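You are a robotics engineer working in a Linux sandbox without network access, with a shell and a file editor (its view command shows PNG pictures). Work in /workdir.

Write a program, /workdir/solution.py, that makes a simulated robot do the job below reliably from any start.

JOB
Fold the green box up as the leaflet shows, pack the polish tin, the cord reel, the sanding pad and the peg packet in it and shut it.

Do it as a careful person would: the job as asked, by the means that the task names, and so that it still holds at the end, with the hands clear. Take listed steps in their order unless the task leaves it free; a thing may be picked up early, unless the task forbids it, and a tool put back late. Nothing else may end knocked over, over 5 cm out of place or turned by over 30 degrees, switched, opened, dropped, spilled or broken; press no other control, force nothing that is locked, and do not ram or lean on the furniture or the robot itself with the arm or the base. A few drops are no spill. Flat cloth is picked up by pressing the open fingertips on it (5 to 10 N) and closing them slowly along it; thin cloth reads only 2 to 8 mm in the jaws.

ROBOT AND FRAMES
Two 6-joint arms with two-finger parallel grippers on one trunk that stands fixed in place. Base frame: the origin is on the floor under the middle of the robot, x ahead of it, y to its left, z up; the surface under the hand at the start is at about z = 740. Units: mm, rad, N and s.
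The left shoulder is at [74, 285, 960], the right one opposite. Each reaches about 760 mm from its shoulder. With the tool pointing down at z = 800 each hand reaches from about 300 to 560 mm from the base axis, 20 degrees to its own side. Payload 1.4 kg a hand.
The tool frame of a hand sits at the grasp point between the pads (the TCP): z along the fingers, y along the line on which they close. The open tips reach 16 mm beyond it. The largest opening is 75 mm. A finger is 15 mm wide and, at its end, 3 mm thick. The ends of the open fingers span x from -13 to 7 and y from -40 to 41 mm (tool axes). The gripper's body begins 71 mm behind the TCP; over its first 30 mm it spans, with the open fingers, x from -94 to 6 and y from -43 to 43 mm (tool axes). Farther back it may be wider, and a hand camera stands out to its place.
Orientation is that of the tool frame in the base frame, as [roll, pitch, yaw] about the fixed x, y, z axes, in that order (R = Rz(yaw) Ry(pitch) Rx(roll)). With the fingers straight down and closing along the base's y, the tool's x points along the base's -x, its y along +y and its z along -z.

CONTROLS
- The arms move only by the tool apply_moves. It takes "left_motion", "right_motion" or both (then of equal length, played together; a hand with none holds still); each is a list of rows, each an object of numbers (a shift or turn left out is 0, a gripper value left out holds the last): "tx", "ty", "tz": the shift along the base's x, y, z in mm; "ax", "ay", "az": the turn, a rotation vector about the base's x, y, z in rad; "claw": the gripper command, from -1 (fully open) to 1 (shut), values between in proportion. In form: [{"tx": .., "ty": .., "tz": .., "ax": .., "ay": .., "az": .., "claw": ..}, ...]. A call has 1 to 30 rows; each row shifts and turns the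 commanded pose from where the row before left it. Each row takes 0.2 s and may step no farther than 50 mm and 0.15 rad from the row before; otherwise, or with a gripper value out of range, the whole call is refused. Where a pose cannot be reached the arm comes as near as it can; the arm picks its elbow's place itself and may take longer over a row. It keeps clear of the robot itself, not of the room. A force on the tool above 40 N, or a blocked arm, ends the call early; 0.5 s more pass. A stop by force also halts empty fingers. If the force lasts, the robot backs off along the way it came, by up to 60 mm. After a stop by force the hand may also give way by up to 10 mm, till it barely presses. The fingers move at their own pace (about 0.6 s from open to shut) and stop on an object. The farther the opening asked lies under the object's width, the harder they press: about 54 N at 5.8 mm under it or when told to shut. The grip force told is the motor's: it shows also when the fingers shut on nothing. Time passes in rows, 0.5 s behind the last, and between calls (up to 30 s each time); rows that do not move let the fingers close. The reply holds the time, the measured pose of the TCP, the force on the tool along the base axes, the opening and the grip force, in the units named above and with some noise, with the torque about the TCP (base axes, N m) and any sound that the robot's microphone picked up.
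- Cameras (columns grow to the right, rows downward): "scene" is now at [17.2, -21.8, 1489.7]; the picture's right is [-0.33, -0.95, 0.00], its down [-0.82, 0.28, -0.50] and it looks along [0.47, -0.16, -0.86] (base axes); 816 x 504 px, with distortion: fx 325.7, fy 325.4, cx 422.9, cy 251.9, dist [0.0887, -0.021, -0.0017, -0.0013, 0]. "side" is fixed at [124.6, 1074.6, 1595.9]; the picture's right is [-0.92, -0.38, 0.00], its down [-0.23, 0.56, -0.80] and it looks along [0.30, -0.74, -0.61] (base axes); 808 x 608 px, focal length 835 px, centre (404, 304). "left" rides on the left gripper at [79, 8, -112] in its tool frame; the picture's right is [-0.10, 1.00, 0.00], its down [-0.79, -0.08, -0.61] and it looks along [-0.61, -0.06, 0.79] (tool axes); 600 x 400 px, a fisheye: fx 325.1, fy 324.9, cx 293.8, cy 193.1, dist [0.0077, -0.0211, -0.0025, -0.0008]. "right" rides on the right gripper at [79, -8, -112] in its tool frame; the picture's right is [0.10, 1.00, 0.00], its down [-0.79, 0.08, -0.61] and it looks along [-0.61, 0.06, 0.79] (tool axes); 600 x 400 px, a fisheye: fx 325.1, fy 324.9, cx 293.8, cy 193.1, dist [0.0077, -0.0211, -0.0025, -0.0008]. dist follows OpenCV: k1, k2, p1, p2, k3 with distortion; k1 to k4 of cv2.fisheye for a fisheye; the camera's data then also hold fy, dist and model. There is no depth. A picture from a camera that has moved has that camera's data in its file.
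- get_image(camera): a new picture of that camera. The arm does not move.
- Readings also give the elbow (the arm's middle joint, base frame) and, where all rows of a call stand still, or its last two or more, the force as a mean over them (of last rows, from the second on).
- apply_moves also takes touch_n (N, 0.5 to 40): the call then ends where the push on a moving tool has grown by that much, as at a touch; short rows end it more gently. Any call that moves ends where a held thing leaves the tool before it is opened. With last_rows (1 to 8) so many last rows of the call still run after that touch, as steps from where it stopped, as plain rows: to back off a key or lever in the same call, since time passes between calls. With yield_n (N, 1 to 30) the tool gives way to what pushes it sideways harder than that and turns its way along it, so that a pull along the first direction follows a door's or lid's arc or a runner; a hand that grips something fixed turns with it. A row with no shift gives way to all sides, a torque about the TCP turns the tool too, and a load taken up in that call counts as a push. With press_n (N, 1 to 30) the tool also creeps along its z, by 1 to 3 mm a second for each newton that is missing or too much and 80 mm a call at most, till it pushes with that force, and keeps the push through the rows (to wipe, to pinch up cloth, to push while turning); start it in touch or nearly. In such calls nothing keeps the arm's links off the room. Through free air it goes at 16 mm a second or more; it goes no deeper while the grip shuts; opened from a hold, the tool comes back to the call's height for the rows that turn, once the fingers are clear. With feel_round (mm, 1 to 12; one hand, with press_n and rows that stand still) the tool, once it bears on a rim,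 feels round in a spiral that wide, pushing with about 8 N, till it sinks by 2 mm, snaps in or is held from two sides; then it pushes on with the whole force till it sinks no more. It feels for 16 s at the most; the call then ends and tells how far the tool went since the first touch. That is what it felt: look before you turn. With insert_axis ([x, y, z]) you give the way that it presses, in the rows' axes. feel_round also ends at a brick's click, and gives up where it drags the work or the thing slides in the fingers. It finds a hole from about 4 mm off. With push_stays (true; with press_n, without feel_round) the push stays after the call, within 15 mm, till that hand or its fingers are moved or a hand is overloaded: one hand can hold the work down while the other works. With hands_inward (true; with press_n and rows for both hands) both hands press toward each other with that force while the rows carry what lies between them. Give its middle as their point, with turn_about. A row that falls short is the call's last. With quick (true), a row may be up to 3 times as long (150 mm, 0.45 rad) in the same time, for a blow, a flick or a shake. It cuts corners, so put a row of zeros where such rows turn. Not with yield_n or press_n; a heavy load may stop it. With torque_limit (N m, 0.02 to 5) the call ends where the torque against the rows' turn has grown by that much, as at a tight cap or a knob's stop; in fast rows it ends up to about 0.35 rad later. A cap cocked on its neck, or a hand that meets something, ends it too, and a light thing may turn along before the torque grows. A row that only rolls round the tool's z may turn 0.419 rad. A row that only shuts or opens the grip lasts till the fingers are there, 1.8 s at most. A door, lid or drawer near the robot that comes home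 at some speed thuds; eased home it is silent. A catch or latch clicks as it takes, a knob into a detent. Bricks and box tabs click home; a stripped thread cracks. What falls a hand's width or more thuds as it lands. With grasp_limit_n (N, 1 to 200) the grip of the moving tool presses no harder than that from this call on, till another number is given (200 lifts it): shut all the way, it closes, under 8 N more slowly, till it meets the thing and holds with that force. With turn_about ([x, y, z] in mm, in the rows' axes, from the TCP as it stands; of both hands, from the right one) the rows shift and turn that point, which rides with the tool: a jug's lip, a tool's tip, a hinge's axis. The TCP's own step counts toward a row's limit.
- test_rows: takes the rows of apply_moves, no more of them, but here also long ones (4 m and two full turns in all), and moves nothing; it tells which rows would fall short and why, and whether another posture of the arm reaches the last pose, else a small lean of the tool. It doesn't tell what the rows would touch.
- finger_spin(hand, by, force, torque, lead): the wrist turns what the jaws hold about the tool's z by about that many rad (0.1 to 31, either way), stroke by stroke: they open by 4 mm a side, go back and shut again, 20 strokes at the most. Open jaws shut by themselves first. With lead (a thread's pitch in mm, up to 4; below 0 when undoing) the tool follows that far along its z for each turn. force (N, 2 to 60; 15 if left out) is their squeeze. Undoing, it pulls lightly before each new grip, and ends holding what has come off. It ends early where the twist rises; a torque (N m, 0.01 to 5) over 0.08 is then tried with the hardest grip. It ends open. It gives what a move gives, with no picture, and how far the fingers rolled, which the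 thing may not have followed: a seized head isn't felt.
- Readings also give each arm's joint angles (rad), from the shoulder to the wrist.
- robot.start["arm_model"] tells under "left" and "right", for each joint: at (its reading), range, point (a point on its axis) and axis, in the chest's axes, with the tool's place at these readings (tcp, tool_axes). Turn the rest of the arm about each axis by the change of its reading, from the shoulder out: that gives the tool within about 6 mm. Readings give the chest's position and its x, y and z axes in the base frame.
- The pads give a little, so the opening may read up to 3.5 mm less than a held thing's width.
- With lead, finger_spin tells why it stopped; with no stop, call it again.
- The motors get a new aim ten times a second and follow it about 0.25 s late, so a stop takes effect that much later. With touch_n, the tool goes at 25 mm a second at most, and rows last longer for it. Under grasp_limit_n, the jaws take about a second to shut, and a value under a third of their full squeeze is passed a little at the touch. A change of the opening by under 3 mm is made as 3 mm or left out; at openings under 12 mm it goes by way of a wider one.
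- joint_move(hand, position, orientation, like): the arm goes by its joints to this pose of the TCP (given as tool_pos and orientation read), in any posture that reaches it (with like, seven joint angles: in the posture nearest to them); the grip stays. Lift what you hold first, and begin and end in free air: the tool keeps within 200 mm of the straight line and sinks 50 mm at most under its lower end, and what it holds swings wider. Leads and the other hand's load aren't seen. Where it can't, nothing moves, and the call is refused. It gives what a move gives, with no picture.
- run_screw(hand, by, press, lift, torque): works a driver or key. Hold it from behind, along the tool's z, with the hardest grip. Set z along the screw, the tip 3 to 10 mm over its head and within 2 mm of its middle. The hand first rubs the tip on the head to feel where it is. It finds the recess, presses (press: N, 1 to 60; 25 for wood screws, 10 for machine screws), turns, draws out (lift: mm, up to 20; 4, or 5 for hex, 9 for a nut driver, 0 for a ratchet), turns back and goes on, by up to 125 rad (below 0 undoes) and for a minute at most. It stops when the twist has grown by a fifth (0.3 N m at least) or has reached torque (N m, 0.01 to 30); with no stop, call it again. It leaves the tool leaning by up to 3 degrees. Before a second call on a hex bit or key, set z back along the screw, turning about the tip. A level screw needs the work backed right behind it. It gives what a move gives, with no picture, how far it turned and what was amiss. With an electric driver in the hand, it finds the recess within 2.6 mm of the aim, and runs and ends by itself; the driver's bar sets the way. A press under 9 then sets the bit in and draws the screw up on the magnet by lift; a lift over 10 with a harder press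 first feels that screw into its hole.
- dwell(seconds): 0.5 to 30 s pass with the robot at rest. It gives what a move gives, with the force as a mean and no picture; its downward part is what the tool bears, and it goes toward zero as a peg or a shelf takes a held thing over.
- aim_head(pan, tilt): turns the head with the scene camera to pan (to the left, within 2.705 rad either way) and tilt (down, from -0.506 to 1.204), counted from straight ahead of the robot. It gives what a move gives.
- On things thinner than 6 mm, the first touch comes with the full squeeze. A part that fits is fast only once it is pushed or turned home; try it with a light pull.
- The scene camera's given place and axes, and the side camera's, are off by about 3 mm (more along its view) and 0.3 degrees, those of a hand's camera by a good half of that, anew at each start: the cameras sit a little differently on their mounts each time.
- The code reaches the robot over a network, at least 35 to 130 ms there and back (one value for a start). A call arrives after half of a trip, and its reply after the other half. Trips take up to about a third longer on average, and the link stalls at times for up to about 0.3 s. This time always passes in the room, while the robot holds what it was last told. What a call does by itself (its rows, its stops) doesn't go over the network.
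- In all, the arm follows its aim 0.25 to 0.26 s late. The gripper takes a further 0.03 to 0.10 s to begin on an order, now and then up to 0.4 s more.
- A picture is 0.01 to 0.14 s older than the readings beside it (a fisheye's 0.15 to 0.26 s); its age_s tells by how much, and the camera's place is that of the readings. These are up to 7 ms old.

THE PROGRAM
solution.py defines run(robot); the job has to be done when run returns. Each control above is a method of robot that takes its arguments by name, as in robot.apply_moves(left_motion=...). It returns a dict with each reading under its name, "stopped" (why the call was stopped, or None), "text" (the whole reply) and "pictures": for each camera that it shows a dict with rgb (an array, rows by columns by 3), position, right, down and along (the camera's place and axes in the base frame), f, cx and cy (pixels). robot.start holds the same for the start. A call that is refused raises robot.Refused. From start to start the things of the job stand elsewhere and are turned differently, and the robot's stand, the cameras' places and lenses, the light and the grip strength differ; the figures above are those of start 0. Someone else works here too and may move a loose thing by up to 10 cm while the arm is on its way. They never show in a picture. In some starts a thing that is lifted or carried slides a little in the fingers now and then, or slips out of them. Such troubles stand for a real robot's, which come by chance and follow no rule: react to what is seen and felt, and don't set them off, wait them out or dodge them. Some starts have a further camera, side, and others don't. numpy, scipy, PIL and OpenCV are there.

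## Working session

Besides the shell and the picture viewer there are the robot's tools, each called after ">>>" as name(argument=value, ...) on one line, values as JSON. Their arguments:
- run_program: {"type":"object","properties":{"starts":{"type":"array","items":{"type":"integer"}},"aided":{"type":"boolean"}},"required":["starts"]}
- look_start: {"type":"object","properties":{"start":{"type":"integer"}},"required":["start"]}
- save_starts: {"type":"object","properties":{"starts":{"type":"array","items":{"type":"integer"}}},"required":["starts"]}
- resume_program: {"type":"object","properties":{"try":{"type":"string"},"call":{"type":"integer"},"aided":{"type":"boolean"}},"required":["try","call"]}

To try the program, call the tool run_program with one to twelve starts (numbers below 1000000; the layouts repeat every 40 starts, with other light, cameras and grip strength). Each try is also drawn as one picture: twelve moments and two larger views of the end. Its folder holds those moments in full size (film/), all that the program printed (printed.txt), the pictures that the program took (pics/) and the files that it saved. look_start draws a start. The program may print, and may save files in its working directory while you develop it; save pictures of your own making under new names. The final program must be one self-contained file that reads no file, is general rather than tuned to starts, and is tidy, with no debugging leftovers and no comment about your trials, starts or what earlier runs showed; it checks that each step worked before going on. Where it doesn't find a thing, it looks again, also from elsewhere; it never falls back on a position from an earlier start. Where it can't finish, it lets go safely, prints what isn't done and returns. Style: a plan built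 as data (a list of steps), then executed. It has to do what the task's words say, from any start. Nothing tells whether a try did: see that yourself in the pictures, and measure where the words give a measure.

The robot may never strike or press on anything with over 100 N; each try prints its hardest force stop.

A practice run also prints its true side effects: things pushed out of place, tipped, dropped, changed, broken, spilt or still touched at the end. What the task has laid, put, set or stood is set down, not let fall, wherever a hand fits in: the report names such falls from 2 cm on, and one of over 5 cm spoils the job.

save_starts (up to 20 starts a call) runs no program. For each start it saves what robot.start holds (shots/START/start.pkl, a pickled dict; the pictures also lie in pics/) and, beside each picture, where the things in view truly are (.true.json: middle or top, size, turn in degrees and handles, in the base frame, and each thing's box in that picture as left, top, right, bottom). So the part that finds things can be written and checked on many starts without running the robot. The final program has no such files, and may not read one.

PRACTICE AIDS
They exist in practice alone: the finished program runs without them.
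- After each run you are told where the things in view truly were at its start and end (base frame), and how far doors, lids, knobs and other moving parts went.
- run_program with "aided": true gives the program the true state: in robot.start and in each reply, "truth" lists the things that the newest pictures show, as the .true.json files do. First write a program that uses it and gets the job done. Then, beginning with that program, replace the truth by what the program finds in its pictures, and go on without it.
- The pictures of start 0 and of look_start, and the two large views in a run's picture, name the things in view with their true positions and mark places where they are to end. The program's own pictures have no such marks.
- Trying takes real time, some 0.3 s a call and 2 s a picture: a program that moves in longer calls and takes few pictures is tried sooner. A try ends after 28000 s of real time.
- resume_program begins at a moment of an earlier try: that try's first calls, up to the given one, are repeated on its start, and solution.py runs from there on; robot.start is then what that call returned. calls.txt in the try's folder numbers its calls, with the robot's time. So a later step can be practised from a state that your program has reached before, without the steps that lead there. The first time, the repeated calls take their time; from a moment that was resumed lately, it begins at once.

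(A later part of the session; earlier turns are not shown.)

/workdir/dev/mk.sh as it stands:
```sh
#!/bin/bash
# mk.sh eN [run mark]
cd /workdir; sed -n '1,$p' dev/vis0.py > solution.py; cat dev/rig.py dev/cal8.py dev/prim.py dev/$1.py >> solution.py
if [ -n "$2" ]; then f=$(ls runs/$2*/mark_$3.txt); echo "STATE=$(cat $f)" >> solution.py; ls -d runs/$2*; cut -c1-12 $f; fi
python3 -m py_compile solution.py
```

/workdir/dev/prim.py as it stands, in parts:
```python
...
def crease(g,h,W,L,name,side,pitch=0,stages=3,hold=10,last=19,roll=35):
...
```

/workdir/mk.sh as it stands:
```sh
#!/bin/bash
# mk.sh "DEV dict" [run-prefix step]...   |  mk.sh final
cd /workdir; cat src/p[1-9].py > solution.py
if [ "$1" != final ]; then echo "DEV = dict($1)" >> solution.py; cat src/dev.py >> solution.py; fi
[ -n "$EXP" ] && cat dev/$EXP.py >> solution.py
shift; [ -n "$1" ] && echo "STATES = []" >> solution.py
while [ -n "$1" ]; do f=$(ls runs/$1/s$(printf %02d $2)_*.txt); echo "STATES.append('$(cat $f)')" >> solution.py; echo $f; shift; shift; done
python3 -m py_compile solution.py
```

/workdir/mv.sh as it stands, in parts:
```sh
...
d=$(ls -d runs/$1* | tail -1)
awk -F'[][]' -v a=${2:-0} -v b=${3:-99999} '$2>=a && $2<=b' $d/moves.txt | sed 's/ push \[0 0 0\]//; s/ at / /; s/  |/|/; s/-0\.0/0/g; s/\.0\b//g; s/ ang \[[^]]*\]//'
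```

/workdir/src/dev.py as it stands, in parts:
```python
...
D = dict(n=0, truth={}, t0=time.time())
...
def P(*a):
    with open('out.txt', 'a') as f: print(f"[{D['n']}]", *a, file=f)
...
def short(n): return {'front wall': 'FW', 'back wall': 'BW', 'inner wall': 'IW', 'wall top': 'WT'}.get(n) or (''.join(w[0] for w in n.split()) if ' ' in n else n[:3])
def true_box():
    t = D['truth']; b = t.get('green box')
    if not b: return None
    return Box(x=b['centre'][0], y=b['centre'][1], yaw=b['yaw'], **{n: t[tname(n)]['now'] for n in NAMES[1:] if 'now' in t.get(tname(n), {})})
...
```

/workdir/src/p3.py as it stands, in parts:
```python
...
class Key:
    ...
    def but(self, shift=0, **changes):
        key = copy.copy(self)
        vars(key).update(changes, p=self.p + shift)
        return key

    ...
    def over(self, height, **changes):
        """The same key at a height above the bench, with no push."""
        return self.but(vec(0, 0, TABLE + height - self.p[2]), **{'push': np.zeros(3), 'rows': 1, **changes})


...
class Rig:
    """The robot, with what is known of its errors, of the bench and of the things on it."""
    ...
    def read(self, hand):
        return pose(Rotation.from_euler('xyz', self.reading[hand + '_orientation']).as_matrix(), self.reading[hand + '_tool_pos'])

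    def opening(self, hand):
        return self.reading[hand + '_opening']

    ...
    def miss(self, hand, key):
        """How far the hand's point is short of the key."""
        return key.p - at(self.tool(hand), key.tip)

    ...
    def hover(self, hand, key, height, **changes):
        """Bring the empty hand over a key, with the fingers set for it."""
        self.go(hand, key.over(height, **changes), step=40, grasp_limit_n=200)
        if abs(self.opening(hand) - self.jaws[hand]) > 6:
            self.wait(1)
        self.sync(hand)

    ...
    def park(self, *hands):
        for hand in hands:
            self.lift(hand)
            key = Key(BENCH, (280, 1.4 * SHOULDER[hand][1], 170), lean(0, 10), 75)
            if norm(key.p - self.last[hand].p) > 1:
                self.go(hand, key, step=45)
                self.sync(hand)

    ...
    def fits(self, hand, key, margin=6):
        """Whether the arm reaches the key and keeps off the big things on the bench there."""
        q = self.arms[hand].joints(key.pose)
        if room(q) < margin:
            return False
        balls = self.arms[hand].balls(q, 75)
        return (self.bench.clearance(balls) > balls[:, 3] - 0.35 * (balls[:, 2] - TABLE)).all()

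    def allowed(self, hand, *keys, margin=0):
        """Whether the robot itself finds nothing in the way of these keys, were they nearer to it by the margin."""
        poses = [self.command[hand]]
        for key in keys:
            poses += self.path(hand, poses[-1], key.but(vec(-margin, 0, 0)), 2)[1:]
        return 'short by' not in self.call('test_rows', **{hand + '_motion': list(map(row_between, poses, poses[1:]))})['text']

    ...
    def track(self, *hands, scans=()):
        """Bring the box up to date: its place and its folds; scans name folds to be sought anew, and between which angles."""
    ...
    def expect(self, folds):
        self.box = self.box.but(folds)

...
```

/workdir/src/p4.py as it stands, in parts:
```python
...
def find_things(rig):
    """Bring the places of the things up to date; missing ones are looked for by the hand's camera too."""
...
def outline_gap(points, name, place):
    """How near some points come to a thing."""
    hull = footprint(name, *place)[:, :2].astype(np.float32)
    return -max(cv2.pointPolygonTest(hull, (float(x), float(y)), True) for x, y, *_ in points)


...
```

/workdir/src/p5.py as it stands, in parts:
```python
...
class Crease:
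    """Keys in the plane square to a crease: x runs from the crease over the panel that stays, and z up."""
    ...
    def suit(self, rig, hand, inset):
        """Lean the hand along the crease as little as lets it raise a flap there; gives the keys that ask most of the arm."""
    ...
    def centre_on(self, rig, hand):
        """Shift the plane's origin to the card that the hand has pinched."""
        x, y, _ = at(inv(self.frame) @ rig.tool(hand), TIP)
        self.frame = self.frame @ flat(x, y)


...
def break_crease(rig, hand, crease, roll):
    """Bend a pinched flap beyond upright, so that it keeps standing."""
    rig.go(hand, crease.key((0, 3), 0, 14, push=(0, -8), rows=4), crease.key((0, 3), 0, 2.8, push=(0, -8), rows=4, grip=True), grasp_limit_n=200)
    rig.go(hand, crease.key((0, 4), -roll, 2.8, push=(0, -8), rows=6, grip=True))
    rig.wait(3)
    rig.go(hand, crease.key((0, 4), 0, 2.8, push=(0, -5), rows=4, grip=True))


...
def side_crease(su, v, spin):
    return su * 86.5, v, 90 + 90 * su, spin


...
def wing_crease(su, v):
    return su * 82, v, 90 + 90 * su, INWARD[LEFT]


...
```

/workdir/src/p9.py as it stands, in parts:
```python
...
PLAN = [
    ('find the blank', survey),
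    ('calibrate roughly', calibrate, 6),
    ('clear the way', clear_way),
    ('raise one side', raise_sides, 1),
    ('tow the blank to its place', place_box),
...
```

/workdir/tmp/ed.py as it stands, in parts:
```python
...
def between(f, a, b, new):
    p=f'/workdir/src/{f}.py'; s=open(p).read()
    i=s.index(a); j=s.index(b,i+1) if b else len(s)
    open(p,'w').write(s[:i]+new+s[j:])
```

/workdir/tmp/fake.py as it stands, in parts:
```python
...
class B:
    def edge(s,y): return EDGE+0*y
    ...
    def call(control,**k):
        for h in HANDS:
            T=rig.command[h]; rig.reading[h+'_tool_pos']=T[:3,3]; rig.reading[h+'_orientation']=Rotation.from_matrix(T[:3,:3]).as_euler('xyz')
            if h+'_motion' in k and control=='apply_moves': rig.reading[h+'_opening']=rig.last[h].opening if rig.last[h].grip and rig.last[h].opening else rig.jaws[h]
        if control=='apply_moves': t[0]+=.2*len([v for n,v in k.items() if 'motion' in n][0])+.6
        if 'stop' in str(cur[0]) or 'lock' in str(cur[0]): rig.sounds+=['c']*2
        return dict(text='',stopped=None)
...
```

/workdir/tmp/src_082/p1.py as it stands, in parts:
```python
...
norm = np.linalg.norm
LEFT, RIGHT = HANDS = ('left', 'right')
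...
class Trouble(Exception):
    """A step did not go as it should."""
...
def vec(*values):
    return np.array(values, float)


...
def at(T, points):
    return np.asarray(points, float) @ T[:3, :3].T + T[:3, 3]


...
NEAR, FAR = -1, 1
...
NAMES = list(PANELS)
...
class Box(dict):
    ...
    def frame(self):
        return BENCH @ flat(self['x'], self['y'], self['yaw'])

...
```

```bash
cd /workdir && grep -h "FLAP\|PRISE\|CRASH" runs/096_*/out.txt
```

```text
[88] FLAP ns  l 5  | stop                   | o68 g6 6.2 6.2 6.2     | o70 g3 6.0 6.0 6.0     | o69 g8 6.8 6.8 6.8    
[96] PRISE ns (16, 16, 22, 9) stop rest 0.1         
[106] PRISE ns (16, 8, 22, 9) o68 top 0 o59 rest 0.1
[116] PRISE ns (16, 16, 22, 3) o68 top 0 o59 rest 0.1
[124] PRISE ns (16, 26, 22, 9) stop rest 0.2         
[171] FLAP fs  l 5  | o70 g10 6.6 7.0 7.0    | o70 g6 7.0 7.0 7.0     | o69 g16 7.0 7.0 7.0    | o67 g7 8.2 8.2 8.2    
[181] PRISE fs (16, 16, 22, 3) o69 top 0 o58 rest 0.1
[191] PRISE fs (16, 26, 22, 9) o70 top 1 o58 rest 0.6
[219] FLAP IW  r 28 | stop                   | stop                   | stop                   | o61 g7 7.9 7.9 7.9    
[227] PRISE IW (16, 16, 22, 9) stop rest 2.3         
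[90] FLAP fs  l 5  | o68 g15 6.4 6.4 6.5    | o70 g10 6.1 6.1 6.1    | o71 stop               | o67 g10 7.5 7.5 7.5   
[100] PRISE fs (16, 8, 22, 9) o68 top 0 o59 rest 0.1
[110] PRISE fs (16, 16, 22, 3) o69 top 0 o58 rest 0.1
[120] PRISE fs (16, 26, 22, 9) o68 top 3 o58 rest 2.7
[167] FLAP IW  r 5  | o65 g14 7.0 7.0 7.0    | o68 g10 8.4 8.4 8.4    | o67 g10 8.2 8.2 8.2    | o67 g8 10.1 10.1 10.1 
[177] PRISE IW (16, 16, 22, 3) o65 top 29 o60 rest 0.1
[187] PRISE IW (16, 26, 22, 9) o66 top 28 o60 rest 0.0
[234] FLAP fw  l 5  | o64 g13 9.1 9.5 9.5    | o66 g9 8.6 8.6 8.6     | o68 g20 10.0 9.9 9.9   | o67 g11 8.9 8.9 8.9   
[244] PRISE fw (16, 16, 22, 3) o64 top 0 o58 rest 0.3
[254] PRISE fw (16, 26, 22, 9) o66 top 4 o56 rest 3.6
[95] FLAP ns  l 5  | o70 g13 6.2 6.2 6.2    | o71 g12 7.3 7.3 7.3    | o72 g15 6.6 6.7 6.7    | o67 g7 8.4 8.4 8.4    
[103] PRISE ns (16, 16, 22, 9) stop rest 0.1         
[113] PRISE ns (16, 8, 22, 9) o69 top 0 o60 rest 0.1
[123] PRISE ns (16, 16, 22, 3) o70 top 0 o60 rest 0.1
[133] PRISE ns (16, 26, 22, 9) o71 top 0 o59 rest 0.1
[180] FLAP fs  l 5  | o69 g15 7.0 7.0 7.0    | o67 g10 7.2 7.2 7.2    | o68 g12 7.7 7.8 7.8    | o69 g7 7.0 7.0 7.0    
[190] PRISE fs (16, 16, 22, 3) o67 top 0 o61 rest 0.1
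[200] PRISE fs (16, 26, 22, 9) o67 top 0 o59 rest 0.6
[247] FLAP IW  r 16 | o68 g13 6.5 6.5 6.5    | o69 g11 9.4 9.4 9.4    | o70 g11 9.1 9.1 9.1    | o66 g7 8.4 8.5 8.5    
[257] PRISE IW (16, 16, 22, 3) o64 top 31 o61 rest 0.3
[267] PRISE IW (16, 26, 22, 9) o64 top 29 o60 rest 1.0
[90] FLAP ns  l 5  | o69 g11 7.5 7.5 7.5    | o68 g6 7.6 7.6 7.6     | o69 g9 8.0 8.0 8.0     | o67 g0 0.5            
[100] PRISE ns (16, 16, 22, 9) o68 top 31 o60 rest 9.9
[147] FLAP fs  l 5  | o68 g11 7.0 7.0 7.1    | o68 g13 7.8 8.4 8.4    | o66 g14 7.8 7.8 7.8    | o66 g14 7.0 7.0 7.0   
[157] PRISE fs (16, 8, 22, 9) o69 top 0 o60 rest 0.1
[167] PRISE fs (16, 16, 22, 3) o69 top 0 o58 rest 0.1
[176] PRISE fs (16, 26, 22, 9) o68 stop rest 0.7     
[223] FLAP IW  l 5  | o67 g10 7.3 7.3 7.3    | o68 g9 9.0 9.0 9.0     | o68 g16 9.0 9.0 9.0    | o66 g11 8.4 8.5 8.5   
[233] PRISE IW (16, 16, 22, 3) o66 top 31 o60 rest 0.8
[243] PRISE IW (16, 26, 22, 9) o66 top 29 o60 rest 1.5
[95] FLAP ns  l 5  | o70 g15 6.3 6.3 6.3    | o72 g11 7.0 7.1 7.1    | o73 g11 6.6 6.5 6.5    | o70 g8 6.8 6.8 6.8    
[105] PRISE ns (16, 8, 22, 9) o70 top 0 o58 rest 0.2
[113] PRISE ns (16, 16, 22, 3) stop rest 0.2         
[121] PRISE ns (16, 26, 22, 9) stop rest 0.5         
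[168] FLAP fs  l 5  | o66 g14 7.2 7.2 7.2    | o67 g6 6.8 6.8 6.8     | o66 g15 7.8 7.8 7.8    | o68 g10 7.3 7.3 7.3   
[176] PRISE fs (16, 16, 22, 3) stop rest 0.3         
[186] PRISE fs (16, 26, 22, 9) o67 top 0 o59 rest 0.1
[233] FLAP IW  l 5  | o68 g10 7.3 7.5 7.5    | o69 g5 8.5 8.5 8.5     | o68 g16 8.7 8.7 8.7    | o67 g8 9.4 9.2 9.2    
[243] PRISE IW (16, 8, 22, 9) o67 top 32 o64 rest 0.6
[253] PRISE IW (16, 16, 22, 3) o67 top 30 o60 rest 1.7
[94] FLAP ns  l 5  | o69 g15 6.0 6.0 6.0    | o70 g10 6.6 6.6 6.6    | o71 g13 7.5 7.5 7.5    | o69 g11 7.1 7.1 7.1   
[104] PRISE ns (16, 16, 22, 3) o70 top 9 o60 rest 8.8
[151] FLAP fs  l 10 | o69 g14 7.2 7.2 7.2    | o70 g11 5.1 5.1 5.1    | o70 g17 7.2 7.2 7.2    | o69 g9 7.0 7.0 7.0    
[161] PRISE fs (16, 16, 22, 9) o67 top 2 o58 rest 1.6
[208] FLAP fw  l 5  | o65 g14 7.9 7.9 7.9    | o65 g10 9.0 9.0 9.0    | o66 g13 9.5 9.5 9.5    | o64 g13 8.9 8.9 8.9   
[218] PRISE fw (16, 8, 22, 9) o64 top 0 o55 rest 0.4
[228] PRISE fw (16, 16, 22, 3) o64 top 0 o57 rest 0.2
[238] PRISE fw (16, 26, 22, 9) o68 top 0 o55 rest 0.3
[89] FLAP fs  l 5  | o68 g15 9.0 9.0 9.0    | stop                   | o67 g8 8.1 8.1 8.1     | o67 g12 9.1 9.1 9.1   
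[97] PRISE fs (16, 8, 22, 9) stop rest 0.1         
[107] PRISE fs (16, 16, 22, 3) o67 top 0 o60 rest 0.0
[117] PRISE fs (16, 26, 22, 9) o69 top 0 o59 rest 0.3
[95] FLAP ns  l 5  | o67 g13 8.1 8.1 8.3    | o68 g10 8.0 8.0 8.0    | o70 g12 7.8 7.8 7.8    | o69 g8 7.9 7.9 7.8    
[105] PRISE ns (16, 8, 22, 9) o69 top 0 o58 rest 0.1
[115] PRISE ns (16, 16, 22, 3) o69 top 0 o59 rest 0.1
[125] PRISE ns (16, 26, 22, 9) o69 top 0 o59 rest 0.1
[172] FLAP fs  l 5  | o66 g14 7.9 7.9 7.9    | o66 g10 7.7 7.7 7.7    | o68 g18 8.4 8.4 8.4    | o68 g10 8.2 8.3 8.2   
[182] PRISE fs (16, 16, 22, 3) o68 top 0 o60 rest 0.1
[192] PRISE fs (16, 26, 22, 9) o70 top 1 o58 rest 0.7
[239] FLAP IW  l 5  | o69 g16 6.2 6.2 6.4    | o68 g10 8.6 8.6 8.6    | o69 g11 8.9 8.9 8.9    | o67 g9 8.7 8.7 8.7    
[249] PRISE IW (16, 8, 22, 9) o66 top 32 o64 rest 0.6
[259] PRISE IW (16, 16, 22, 3) o69 top 31 o64 rest 1.1
[269] PRISE IW (16, 26, 22, 9) o68 top 30 o60 rest 1.9
```

```bash
cd /workdir && for s in 49 44 75 59 65; do n=$(grep pinch_up runs/095_start$s/out.txt | head -1 | tr -d '[' | cut -d']' -f1); echo == $s; awk -F'[][]' -v a=$((n+7)) -v b=$((n+22)) '$2>=a && $2<=b' runs/095_start$s/moves.txt | sed 's/ at \[[^]]*\]//' | cut -c1-150; done; grep -n "HALF\b" src/p1.py | head -3
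```

```text
== 49
[109] L 2 miss [-1.6 0.6 0.2] ang [0.1 -0.0 -0.3] push [0 0 0] F [-1 0 4] lag 0 2 o 74.9  | 405,184,17 0.0 0.0
[111] L 4 miss [4.0 -2.2 4.5] ang [0.7 0.7 -0.4] push [0 0 -22] F [1 -3 21] lag 3 55 o 74.9  | 405,184,17 0.1 0.0
[113] L 5 miss [3.1 -0.9 3.4] ang [0.8 0.3 -0.6] push [3 0 -22] F [-5 -2 21] lag 1 40 o 70.1  | 404,184,17 0.6 0.0
[115] L 2 miss [2.4 -0.9 3.5] ang [0.9 0.3 -0.6] push [0 0 -22] F [-3 -3 21] lag 2 49 o 69.8  | 404,184,17 ns=7 7.4 0.0
[117] L 2 miss [-1.9 -0.4 3.7] ang [0.8 -0.6 -0.9] push [0 0 -21] F [0 -3 20] lag 1 44 o 57.9  | 403,183,17 ns=0 0.1 0.0
[119] L 2 miss [-8.2 2.0 5.4] ang [0.2 -1.8 -1.3] push [0 0 -20] F [4 -2 15] lag 1 40 o 33.0  | 398,183,17 0.1 0.0
[121] L 2 miss [-11.2 2.3 8.4] ang [0.1 -2.4 -1.9] push [0 0 -19] F [0 0 13] lag 1 34 o 14.7  | 393,182,16 0.1 0.0
[123] L 2 miss [-11.8 1.5 10.1] ang [0.1 -2.4 -1.7] push [0 0 -19] F [1 -2 10] lag 1 33 o 0.0  | 388,181,16 0.1 0.1
== 44
[98] L 2 miss [-1.4 2.1 -0.0] ang [-0.1 -0.0 -0.2] push [0 0 0] F [0 -3 1] lag 0 2 o 74.9  | 446,99,24 0.0 0.0
[100] L 4 miss [2.9 -2.1 6.5] ang [0.5 0.7 -0.3] push [0 0 -22] F [1 -3 21] lag 2 68 o 74.9  | 446,99,24 0.0 0.0
[102] L 5 miss [4.4 -1.5 5.7] ang [0.8 0.6 -0.1] push [3 0 -22] F [-5 -1 20] lag 1 60 o 70.3  | 444,99,24 0.5 0.1
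[104] L 2 miss [3.9 -1.5 5.6] ang [0.8 -0.7 -0.2] push [0 0 -22] F [-2 0 21] lag 3 63 o 70.1  | 444,99,24 ns=6 5.8 0.1
[106] L 2 miss [3.2 -1.0 4.8] ang [1.0 -0.9 -0.4] push [0 0 -21] F [-3 -2 21] lag 2 58 o 69.6  | 444,99,24 ns=13 12.9 0.1
[108] L 2 miss [-4.8 0.1 6.0] ang [0.2 -0.8 -0.8] push [0 0 -20] F [0 -1 19] lag 0 55 o 48.0  | 442,98,23 ns=0 0.1 0.1
[110] L 2 miss [-9.0 2.5 8.0] ang [-0.1 -2.3 -1.3] push [0 0 -19] F [2 -1 13] lag 0 51 o 28.8  | 441,98,23 0.1 0.1
[112] L 2 miss [-15.1 3.2 10.7] ang [-0.9 -2.7 -0.9] push [0 0 -19] F [4 -4 15] lag 1 53 o 0.0  | 435,96,23 0.2 0.2
== 75
[108] L 2 miss [-0.6 -1.0 -2.2] ang [0.1 0.3 -0.2] push [0 0 0] F [-1 -1 2] lag 1 3 o 74.8  | 418,223,-11 0.0 0.0
[110] L 4 miss [6.0 -1.4 2.2] ang [-0.0 1.2 -0.1] push [0 0 -22] F [-1 -1 23] lag 3 65 o 75.1  | 418,223,-11 0.1 0.0
[112] L 5 miss [4.5 -1.4 0.9] ang [0.3 1.2 -0.2] push [3 0 -22] F [-5 -2 24] lag 1 43 o 69.6  | 417,223,-11 1.3 0.0
[114] L 2 miss [5.3 -1.6 1.9] ang [0.3 1.2 -0.1] push [0 0 -22] F [-3 -2 24] lag 1 54 o 69.3  | 417,223,-11 ns=8 7.9 0.0
[116] L 2 miss [-1.8 -0.2 2.3] ang [0.0 0.1 -0.4] push [0 0 -21] F [2 -1 20] lag 1 48 o 50.2  | 415,224,-11 ns=0 0.1 0.0
[118] L 2 miss [-13.8 0.5 4.3] ang [-0.5 -2.3 -1.2] push [0 0 -20] F [3 -1 15] lag 1 47 o 16.8  | 411,226,-11 0.1 0.0
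[120] L 2 miss [-18.0 0.9 7.3] ang [-0.6 -3.1 -1.4] push [0 0 -19] F [3 -2 13] lag 1 41 o 0.0  | 406,227,-12 0.1 0.1
[122] L 2 miss [-18.1 0.9 7.3] ang [-0.6 -3.1 -1.4] push [0 0 -19] F [3 -1 13] lag 1 41 o 0.0  | 406,227,-12 0.1 0.1
== 59
[113] L 2 miss [-0.7 1.2 -2.9] ang [-0.0 0.0 0.1] push [0 0 0] F [1 -2 2] lag 0 3 o 74.9  | 510,169,41 0.0 0.0
[115] L 4 miss [2.1 -2.1 1.0] ang [0.6 0.6 -0.2] push [0 0 -22] F [0 0 28] lag 3 70 o 74.9  | 510,169,41 0.1 0.0
[117] L 5 miss [4.7 -2.5 0.8] ang [0.9 0.2 -0.1] push [3 0 -22] F [-4 0 28] lag 2 63 o 69.4  | 508,167,41 0.3 0.1
[119] L 2 miss [3.7 -2.3 0.4] ang [1.2 -1.3 -0.2] push [0 0 -22] F [-4 -1 26] lag 4 65 o 69.4  | 508,167,41 ns=5 5.2 0.1
[121] L 2 miss [2.9 -0.7 -0.8] ang [0.8 -1.4 -0.3] push [0 0 -21] F [-3 0 25] lag 3 62 o 68.9  | 508,168,41 ns=13 12.6 0.1
[123] L 2 miss [2.5 -0.8 -1.2] ang [1.1 -0.9 -0.6] push [0 0 -20] F [-2 0 25] lag 2 59 o 68.1  | 508,168,41 ns=21 20.8 0.1
[125] L 2 miss [4.6 -1.1 -1.5] ang [0.9 0.4 -0.2] push [0 0 -19] F [0 -1 22] lag 3 56 o 61.6  | 508,168,41 ns=27 27.3 0.1
[127] L 2 miss [8.0 -2.2 -0.3] ang [0.9 1.4 -0.1] push [0 0 -19] F [-1 -3 23] lag 4 55 o 54.9  | 508,168,41 25.9 0.1
== 65
[110] L 2 miss [0.8 -0.3 -0.8] ang [-0.1 0.3 0.0] push [0 0 0] F [-1 1 2] lag 0 1 o 75.0  | 522,272,-172 0.0 0.0
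[112] L 5 miss [-5.9 0.4 4.7] ang [-0.2 -1.0 0.1] push [0 0 -22] F [-3 2 26] lag 4 81 o 74.7  | 522,272,-172 -0.0 0.0
[114] L 5 miss [-5.4 1.1 3.8] ang [-1.0 -0.8 0.1] push [-3 0 -22] F [3 3 25] lag 2 61 o 70.1  | 520,273,-171 -0.0 0.9
[116] L 2 miss [-7.2 1.1 4.1] ang [-1.4 -0.9 -0.0] push [0 0 -22] F [3 2 23] lag 3 69 o 69.8  | 521,273,-171 fs=8 -0.0 7.6
[118] L 2 miss [-5.3 0.8 2.8] ang [-1.4 -0.7 -0.2] push [0 0 -21] F [2 2 22] lag 3 62 o 69.3  | 521,273,-171 fs=15 -0.0 15.3
[120] L 2 miss [-5.9 0.9 2.7] ang [-1.4 -0.9 -0.3] push [0 0 -20] F [-2 2 21] lag 2 53 o 65.8  | 521,273,-171 fs=22 -0.0 22.0
[122] L 2 miss [-0.5 0.2 3.9] ang [-1.0 0.1 -1.1] push [0 0 -19] F [1 -1 20] lag 2 50 o 48.8  | 519,273,-171 fs=5 0.0 5.3
[124] L 2 miss [8.1 -2.1 8.5] ang [-0.5 2.0 -1.6] push [0 0 -19] F [-6 2 18] lag 2 51 o 13.6  | 514,273,-171 0.0 5.3
183:HALF = 1.4
195:        self.parent, self.corners = parent, np.c_[outline, np.full(len(outline), HALF)]
267:            t = (HALF + HALF * np.sign(start[2] - HALF) - start[2]) / (way[:, 2] + 1e-9)
```

```bash
cd /workdir && grep -h -B2 STOP runs/096_*/moves.txt | sed 's/ at \[[^]]*\]//' | cut -c1-130 | head -50; grep -h TEXT runs/096_*/out.txt | cut -c1-170 | sort | uniq -c | sort -rn | head -20
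```

```text
[55] L 2 miss [2.5 0.9 -1.4] ang [-0.4 0.2 0.5] push [0 0 0] F [1 -2 0] lag 0 3 o 74.9 
[56] L 8 miss [1.1 -1.3 0.6] ang [0.9 0.6 -0.3] push [0 0 -22] F [-3 0 26] lag 3 75 o 74.9 
[57] L 5 miss [2.4 -1.3 -4.5] ang [1.2 -0.7 -0.5] push [3 0 -22] F [0 -1 0] lag 2 70 o 69.4 STOP
--
[92] L 2 miss [0.5 -1.3 -1.5] ang [-0.1 -0.1 0.2] push [0 0 0] F [0 -1 2] lag 0 2 o 74.9 
[93] L 8 miss [2.6 -2.9 0.6] ang [0.6 0.5 -0.2] push [0 0 -22] F [1 0 25] lag 3 73 o 74.9 
[94] L 5 miss [1.7 -0.9 -4.5] ang [0.4 -0.8 -0.2] push [3 0 -22] F [2 -1 2] lag 2 71 o 69.7 STOP
--
[120] L 2 miss [-0.3 -2.1 -0.1] ang [-0.1 -0.3 0.2] push [0 0 0] F [1 -2 0] lag 0 2 o 74.9 
[121] L 8 miss [0.0 -2.3 0.7] ang [1.2 0.4 -0.1] push [0 0 -22] F [-2 0 27] lag 3 74 o 74.9 
[122] L 5 miss [1.5 -1.1 -4.3] ang [1.3 -0.5 -0.2] push [3 0 -22] F [0 0 0] lag 2 70 o 72.0 STOP
--
[196] R 14 miss [1.8 3.0 -0.5] ang [0.0 0.2 -0.3] push [0 0 0] F [-10 0 -2] lag 0 4 o 74.9 
[199] R 2 miss [0.3 2.8 -1.9] ang [0.0 -0.0 0.1] push [0 0 0] F [4 0 0] lag 0 3 o 74.9 
[200] R 13 miss [-2.6 -2.1 -5.1] ang [-0.0 -0.8 0.2] push [0 0 -22] F [-5 -1 2] lag 8 175 o 74.9 STOP
--
[202] R 1 miss [10.5 -0.6 18.4] ang [-0.3 2.3 0.2] push [0 0 0] F [6 0 -2] lag 0 21 o 74.9 
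[203] R 13 miss [7.0 -1.5 6.3] ang [-0.4 1.4 0.5] push [0 0 -22] F [-3 1 24] lag 7 161 o 74.9 
[204] R 5 miss [-2.5 0.7 -5.4] ang [0.1 -0.8 0.5] push [0 3 -22] F [-3 -1 1] lag 8 175 o 64.0 STOP
--
[206] R 1 miss [12.1 -4.9 16.2] ang [-0.0 2.9 0.6] push [0 0 0] F [-1 0 0] lag 1 20 o 74.9 
[207] R 13 miss [5.8 -2.7 6.9] ang [-0.4 0.9 0.7] push [0 0 -22] F [-3 3 24] lag 8 161 o 74.9 
[208] R 5 miss [-3.4 -0.8 -5.0] ang [0.2 -1.4 0.7] push [0 3 -22] F [-6 -1 6] lag 9 175 o 59.8 STOP
--
[223] R 2 miss [2.0 2.7 -3.4] ang [-0.0 0.3 0.1] push [0 0 0] F [2 -1 0] lag 0 5 o 74.9 
[224] R 14 miss [5.8 -0.5 6.2] ang [-0.5 0.8 0.1] push [0 0 -22] F [-4 2 24] lag 8 160 o 74.9 
[225] R 5 miss [-3.9 1.6 -5.6] ang [0.1 -1.9 0.2] push [0 3 -22] F [-2 0 1] lag 10 175 o 61.9 STOP
--
[77] L 8 miss [0.9 -1.9 -0.3] ang [1.6 0.2 -0.3] push [0 0 -22] F [-4 -1 25] lag 5 77 o 74.8 
[78] L 5 miss [1.0 -1.1 1.0] ang [1.4 0.3 -0.4] push [-3 0 -22] F [4 -3 25] lag 3 87 o 70.8 
[79] L 2 miss [-0.5 -2.6 -4.2] ang [0.7 1.4 -0.4] push [0 0 -22] F [-4 3 2] lag 5 84 o 63.2 STOP
--
[99] L 2 miss [-1.4 2.9 -4.5] ang [-0.2 0.2 0.1] push [0 0 0] F [2 -5 -2] lag 1 6 o 74.9 
[100] L 9 miss [2.5 -3.9 6.5] ang [0.4 0.6 -0.0] push [0 0 -22] F [-1 0 23] lag 2 67 o 74.9 
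[101] L 5 miss [2.5 -1.4 0.7] ang [0.2 -0.5 0.1] push [3 0 -22] F [1 -2 2] lag 1 63 o 72.0 STOP
--
[172] L 8 miss [-1.5 0.0 4.0] ang [0.6 -0.1 -0.2] push [0 0 -22] F [-1 -2 21] lag 2 68 o 74.2 
[173] L 5 miss [-0.1 1.0 5.2] ang [0.7 0.2 -0.4] push [-3 0 -22] F [2 -2 22] lag 0 82 o 67.5 
[174] L 9 miss [-2.5 2.1 -0.5] ang [0.7 18.5 -0.1] push [0 0 -19] F [-4 3 3] lag 24 86 o 63.7 STOP
--
[109] L 2 miss [1.2 1.8 0.8] ang [-0.0 -0.1 -0.1] push [0 0 0] F [2 -2 -1] lag 0 2 o 74.8 
[110] L 7 miss [4.4 -2.5 -0.2] ang [1.0 1.1 -0.1] push [0 0 -22] F [-2 -1 27] lag 3 54 o 74.5 
[111] L 5 miss [4.1 0.5 -5.0] ang [0.5 -0.2 -0.3] push [3 0 -22] F [1 1 2] lag 2 51 o 71.5 STOP
--
[117] L 2 miss [4.6 -3.3 5.1] ang [0.2 1.4 0.6] push [0 0 0] F [0 -1 1] lag 1 7 o 75.0 
[118] L 7 miss [3.4 -3.4 -0.5] ang [0.6 1.1 -0.0] push [0 0 -22] F [-1 -3 26] lag 3 54 o 74.8 
[119] L 5 miss [2.8 -0.3 -5.2] ang [0.4 -0.3 -0.1] push [3 0 -22] F [1 -2 2] lag 2 51 o 70.0 STOP
--
[172] L 2 miss [-0.0 -1.1 0.3] ang [0.4 0.2 -0.5] push [0 0 0] F [-3 3 1] lag 0 1 o 75.0 
[173] L 8 miss [0.6 0.2 0.6] ang [0.3 0.0 -0.1] push [0 0 -22] F [1 -1 23] lag 2 63 o 75.0 
      1 [95]   TEXT stopped in row 2 (left hand): the force on the tool passed its limit at 40 N (the readings are from after the stop)
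      1 [94]   TEXT stopped in row 2 (left hand): the force on the tool passed its limit at 40 N (the readings are from after the stop)
      1 [79]   TEXT stopped in row 2 (left hand): the force on the tool passed its limit at 40 N (the readings are from after the stop)
      1 [68]   TEXT stopped in row 3 (left hand): the force on the tool passed its limit at 40 N (the readings are from after the stop)
      1 [57]   TEXT stopped in row 3 (left hand): the force on the tool passed its limit at 40 N (the readings are from after the stop)
      1 [225]   TEXT stopped in row 5 (right hand): the arm was blocked (hand on something outside)
      1 [208]   TEXT stopped in row 5 (right hand): the arm was blocked (hand on something outside)
      1 [204]   TEXT stopped in row 5 (right hand): the arm was blocked (hand on something outside)
      1 [200]   TEXT stopped in row 13 (right hand): the arm was blocked (hand on something outside)
      1 [174]   TEXT stopped in row 3 (left hand): the force on the tool passed its limit at 40 N (the readings are from after the stop)
      1 [174]   TEXT stopped in row 1 (left hand): the force on the tool passed its limit at 40 N (the readings are from after the stop)
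      1 [122]   TEXT stopped in row 2 (left hand): the force on the tool passed its limit at 40 N (the readings are from after the stop)
      1 [119]   TEXT stopped in row 2 (left hand): the force on the tool passed its limit at 40 N (the readings are from after the stop)
      1 [111]   TEXT stopped in row 2 (left hand): the force on the tool passed its limit at 40 N (the readings are from after the stop)
      1 [101]   TEXT stopped in row 2 (left hand): the force on the tool passed its limit at 40 N (the readings are from after the stop)
```

```bash
cd /workdir && cp -r src tmp/src_093 && cat > tmp/e1.py <<'EOF'
exec(open('tmp/ed.py').read())
between('p5', 'def pinch_up(', 'def break_crease(', '''PRESS, SQUEEZE = 17, 13


def pinch_up(rig, hand, crease, length, inset, tops=(20, 25)):
    """Raise a flat flap: one fingertip pins the card inside the crease, the other works the flap up from its edge.

    First the hand rolls up with the edge caught on the finger's low corner, which gives the flap a set;
    then it rocks while the fingers shut.
    """
    def key(roll, opening, press=PRESS, side=0, x=inset, toe=7, **more):
        return crease.key((x, 3), -roll, opening, push=(side, -press), toe=toe, **more)

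    def land(roll, toe):
        low = key(roll, wide, 0, toe=toe, rows=2)
        rig.go(hand, low.over(40), low.over(8), low, key(roll, wide, toe=toe, rows=4), retries=0)

    def prise(top):
        land(dip, 7)
        rolls = [key(roll, wide - 10 - 0.15 * roll, PRESS - roll / 9, rows=2, grip=True) for roll in (*np.linspace(0.5, top, 4)[1:], top)]
        rig.go(hand, key(dip, wide - 3, side=3, rows=3, grip=True), key(0.5, wide - 9, side=3, rows=9, grip=True), *rolls,
               rolls[-1].but(grip=False, opening=wide, rows=1), key(top, wide, 6, rows=2), grasp_limit_n=SQUEEZE, retries=0)

    def rock_shut():
        land(-2, 0)
        rig.go(hand, key(-2, wide - 9, side=3, toe=0, rows=5, grip=True), grasp_limit_n=SQUEEZE, retries=0)
        for turn in range(1, 10):
            span = rig.opening(hand)
            if span > 0.6 * length and rig.miss(hand, key(-2, span, toe=0)) @ crease.frame[:3, 0] < inset + 3:
                rig.go(hand, key(-2, span - 4, side=2, toe=0, pitch=13 * (-1) ** turn, rows=4, grip=True), retries=0)
        if 1.2 < rig.opening(hand) < 0.7 * length:
            rig.go(hand, key(0, 3, 14, x=0, toe=0, rows=6, grip=True), key(0, 3, 10, x=0, toe=0, rows=3, grip=True), grasp_limit_n=22, retries=0)

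    wide, dip = min(75, length + inset + 8), (-3.4, -4.1, -2.8)[rig.retry % 3]
    crease.suit(rig, hand, inset)
    rig.hover(hand, key(dip, wide), 75)
    for top in (*tops, 0, 0, tops[-1], 0):
        with suppress(Stopped):
            prise(top) if top else rock_shut()
        span = rig.opening(hand)
        if 1.2 < span < 8:
            return crease.centre_on(rig, hand)
        loose = rig.last[hand].but(grip=False, opening=min(span + 12, wide), push=vec(0, 0, -5), rows=3)
        rig.go(hand, loose, loose.over(25, rows=2), key(dip, wide).over(40, rows=3), grasp_limit_n=200)
        if span <= 1.2:
            break
    raise Trouble('the flap has not come up')


''')
EOF
cat tmp/ed.py; python3 tmp/e1.py; sed -n '/^PRESS/,/^def break/p' src/p5.py | tail -8
cat > dev/x8.py <<'EOF'

FL = [('near side', [side_crease(NEAR, v, 0)[:3] for v in (0, 40, -40)], 48, 20), ('far side', [side_crease(FAR, v, 0)[:3] for v in (0, 40, -40)], 48, 20),
      ('far wing', [wing_crease(FAR, 230)[:3]], 40, 24), ('near wing', [wing_crease(NEAR, 230)[:3]], 40, 24), ('inner wall', [(0, -141.4, 90)], 47, 21), ('tuck', [(0, 297.5, -90)], 40, 24)]
_go = Rig.go
def go(self, hand, *keys, **o):
    try: _go(self, hand, *keys, **o)
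    except Stopped:
        if D.get('flap'): D['line'].append('STOP')
        raise
    if D.get('flap') and keys[-1].grip: D['line'].append(f"{self.opening(hand):.0f}")
    if D.get('flap') and abs(keys[0].push[2] + 5) < 0.01:
        self.call('get_image', camera=hand); t = true_box(); n = D['flap']
        D['line'].append(f"({t[n]:.0f})|" if n != 'inner wall' else f"({t['wall top']:.0f}+{t[n]:.0f})|")
Rig.go = go
def flaps(rig):
    find_things(rig); done = 0
    for name, places, length, inset in FL:
        ch = []
        for hand, place, spin in product(HANDS, places, (-90, 90, 0)):
            if (spin == 0) != (abs(place[2]) == 90): continue
            c = Crease(rig.box, *place, spin); keys = c.suit(rig, hand, inset); x, y, _ = at(c.frame, (-length - 14, 0, 0))
            ease = rig.ease(hand, *keys)
            if ease > 8 and x > rig.bench.edge(y) and x > 255 and all(rig.fits(hand, k, 0) for k in keys) and all(outline_gap([(x, y)], n, p) > 25 for n, p in rig.things.items()):
                ch.append((ease - 0.3 * c.pitch + (hand == LEFT), hand, place, spin, keys))
        for _, hand, place, spin, keys in sorted(ch, key=lambda c: -c[0])[:2]:
            if done >= 4: return
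            rig.park(*HANDS)
            if not rig.allowed(hand, *keys, margin=8): continue
            rig.go(hand, keys[0].but(rows=3), step=40); rig.track(hand); done += 1
            globals().update(zip(('PRESS', 'SQUEEZE'), ((17, 13), (19, 16))[(done + int(rig.box['yaw'] / 5)) % 2]))
            c = Crease(rig.box, *place, spin); D['flap'], D['line'] = name, []; t0 = rig.reading['time']; b0 = true_box()
            try: pinch_up(rig, hand, c, length, inset, *[(29, 29)] * (name == 'inner wall')); ok = 'OK'
            except Trouble as e: ok = 'BAD ' + str(e)[:20]
            D['flap'] = None; t1 = rig.reading['time']
            rig.go(hand, c.key((0, 3), 0, 40, push=(0, -3), rows=4), c.key((0, 75), 0, 40), grasp_limit_n=200)
            rig.park(hand); rig.call('get_image', camera='scene'); t = true_box(); rig.expect({n: t[n] for n in NAMES[1:] if t[n] > 3})
            P('FLAP', PRESS, short(name), hand[0], c.pitch, ok, f"{t1 - t0:.0f}s", f"moved {norm(t.frame[:3, 3] - b0.frame[:3, 3]):.0f}", *D['line']); rig.track()
            break
PLAN[2:] = [('flaps', flaps)]
EOF
EXP=x8 ./mk.sh "save=0,cheat=1,tries=1"
```

```text
def sub(f, a, b, n=1):
    p=f'/workdir/src/{f}.py'; s=open(p).read()
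    assert s.count(a)>=1, ('missing', f, a[:60])
    assert n==0 or s.count(a)==n, ('count', s.count(a), a[:60])
    open(p,'w').write(s.replace(a,b))
def between(f, a, b, new):
    p=f'/workdir/src/{f}.py'; s=open(p).read()
    i=s.index(a); j=s.index(b,i+1) if b else len(s)
    open(p,'w').write(s[:i]+new+s[j:])
        loose = rig.last[hand].but(grip=False, opening=min(span + 12, wide), push=vec(0, 0, -5), rows=3)
        rig.go(hand, loose, loose.over(25, rows=2), key(dip, wide).over(40, rows=3), grasp_limit_n=200)
        if span <= 1.2:
            break
    raise Trouble('the flap has not come up')


def break_crease(rig, hand, crease, roll):
```

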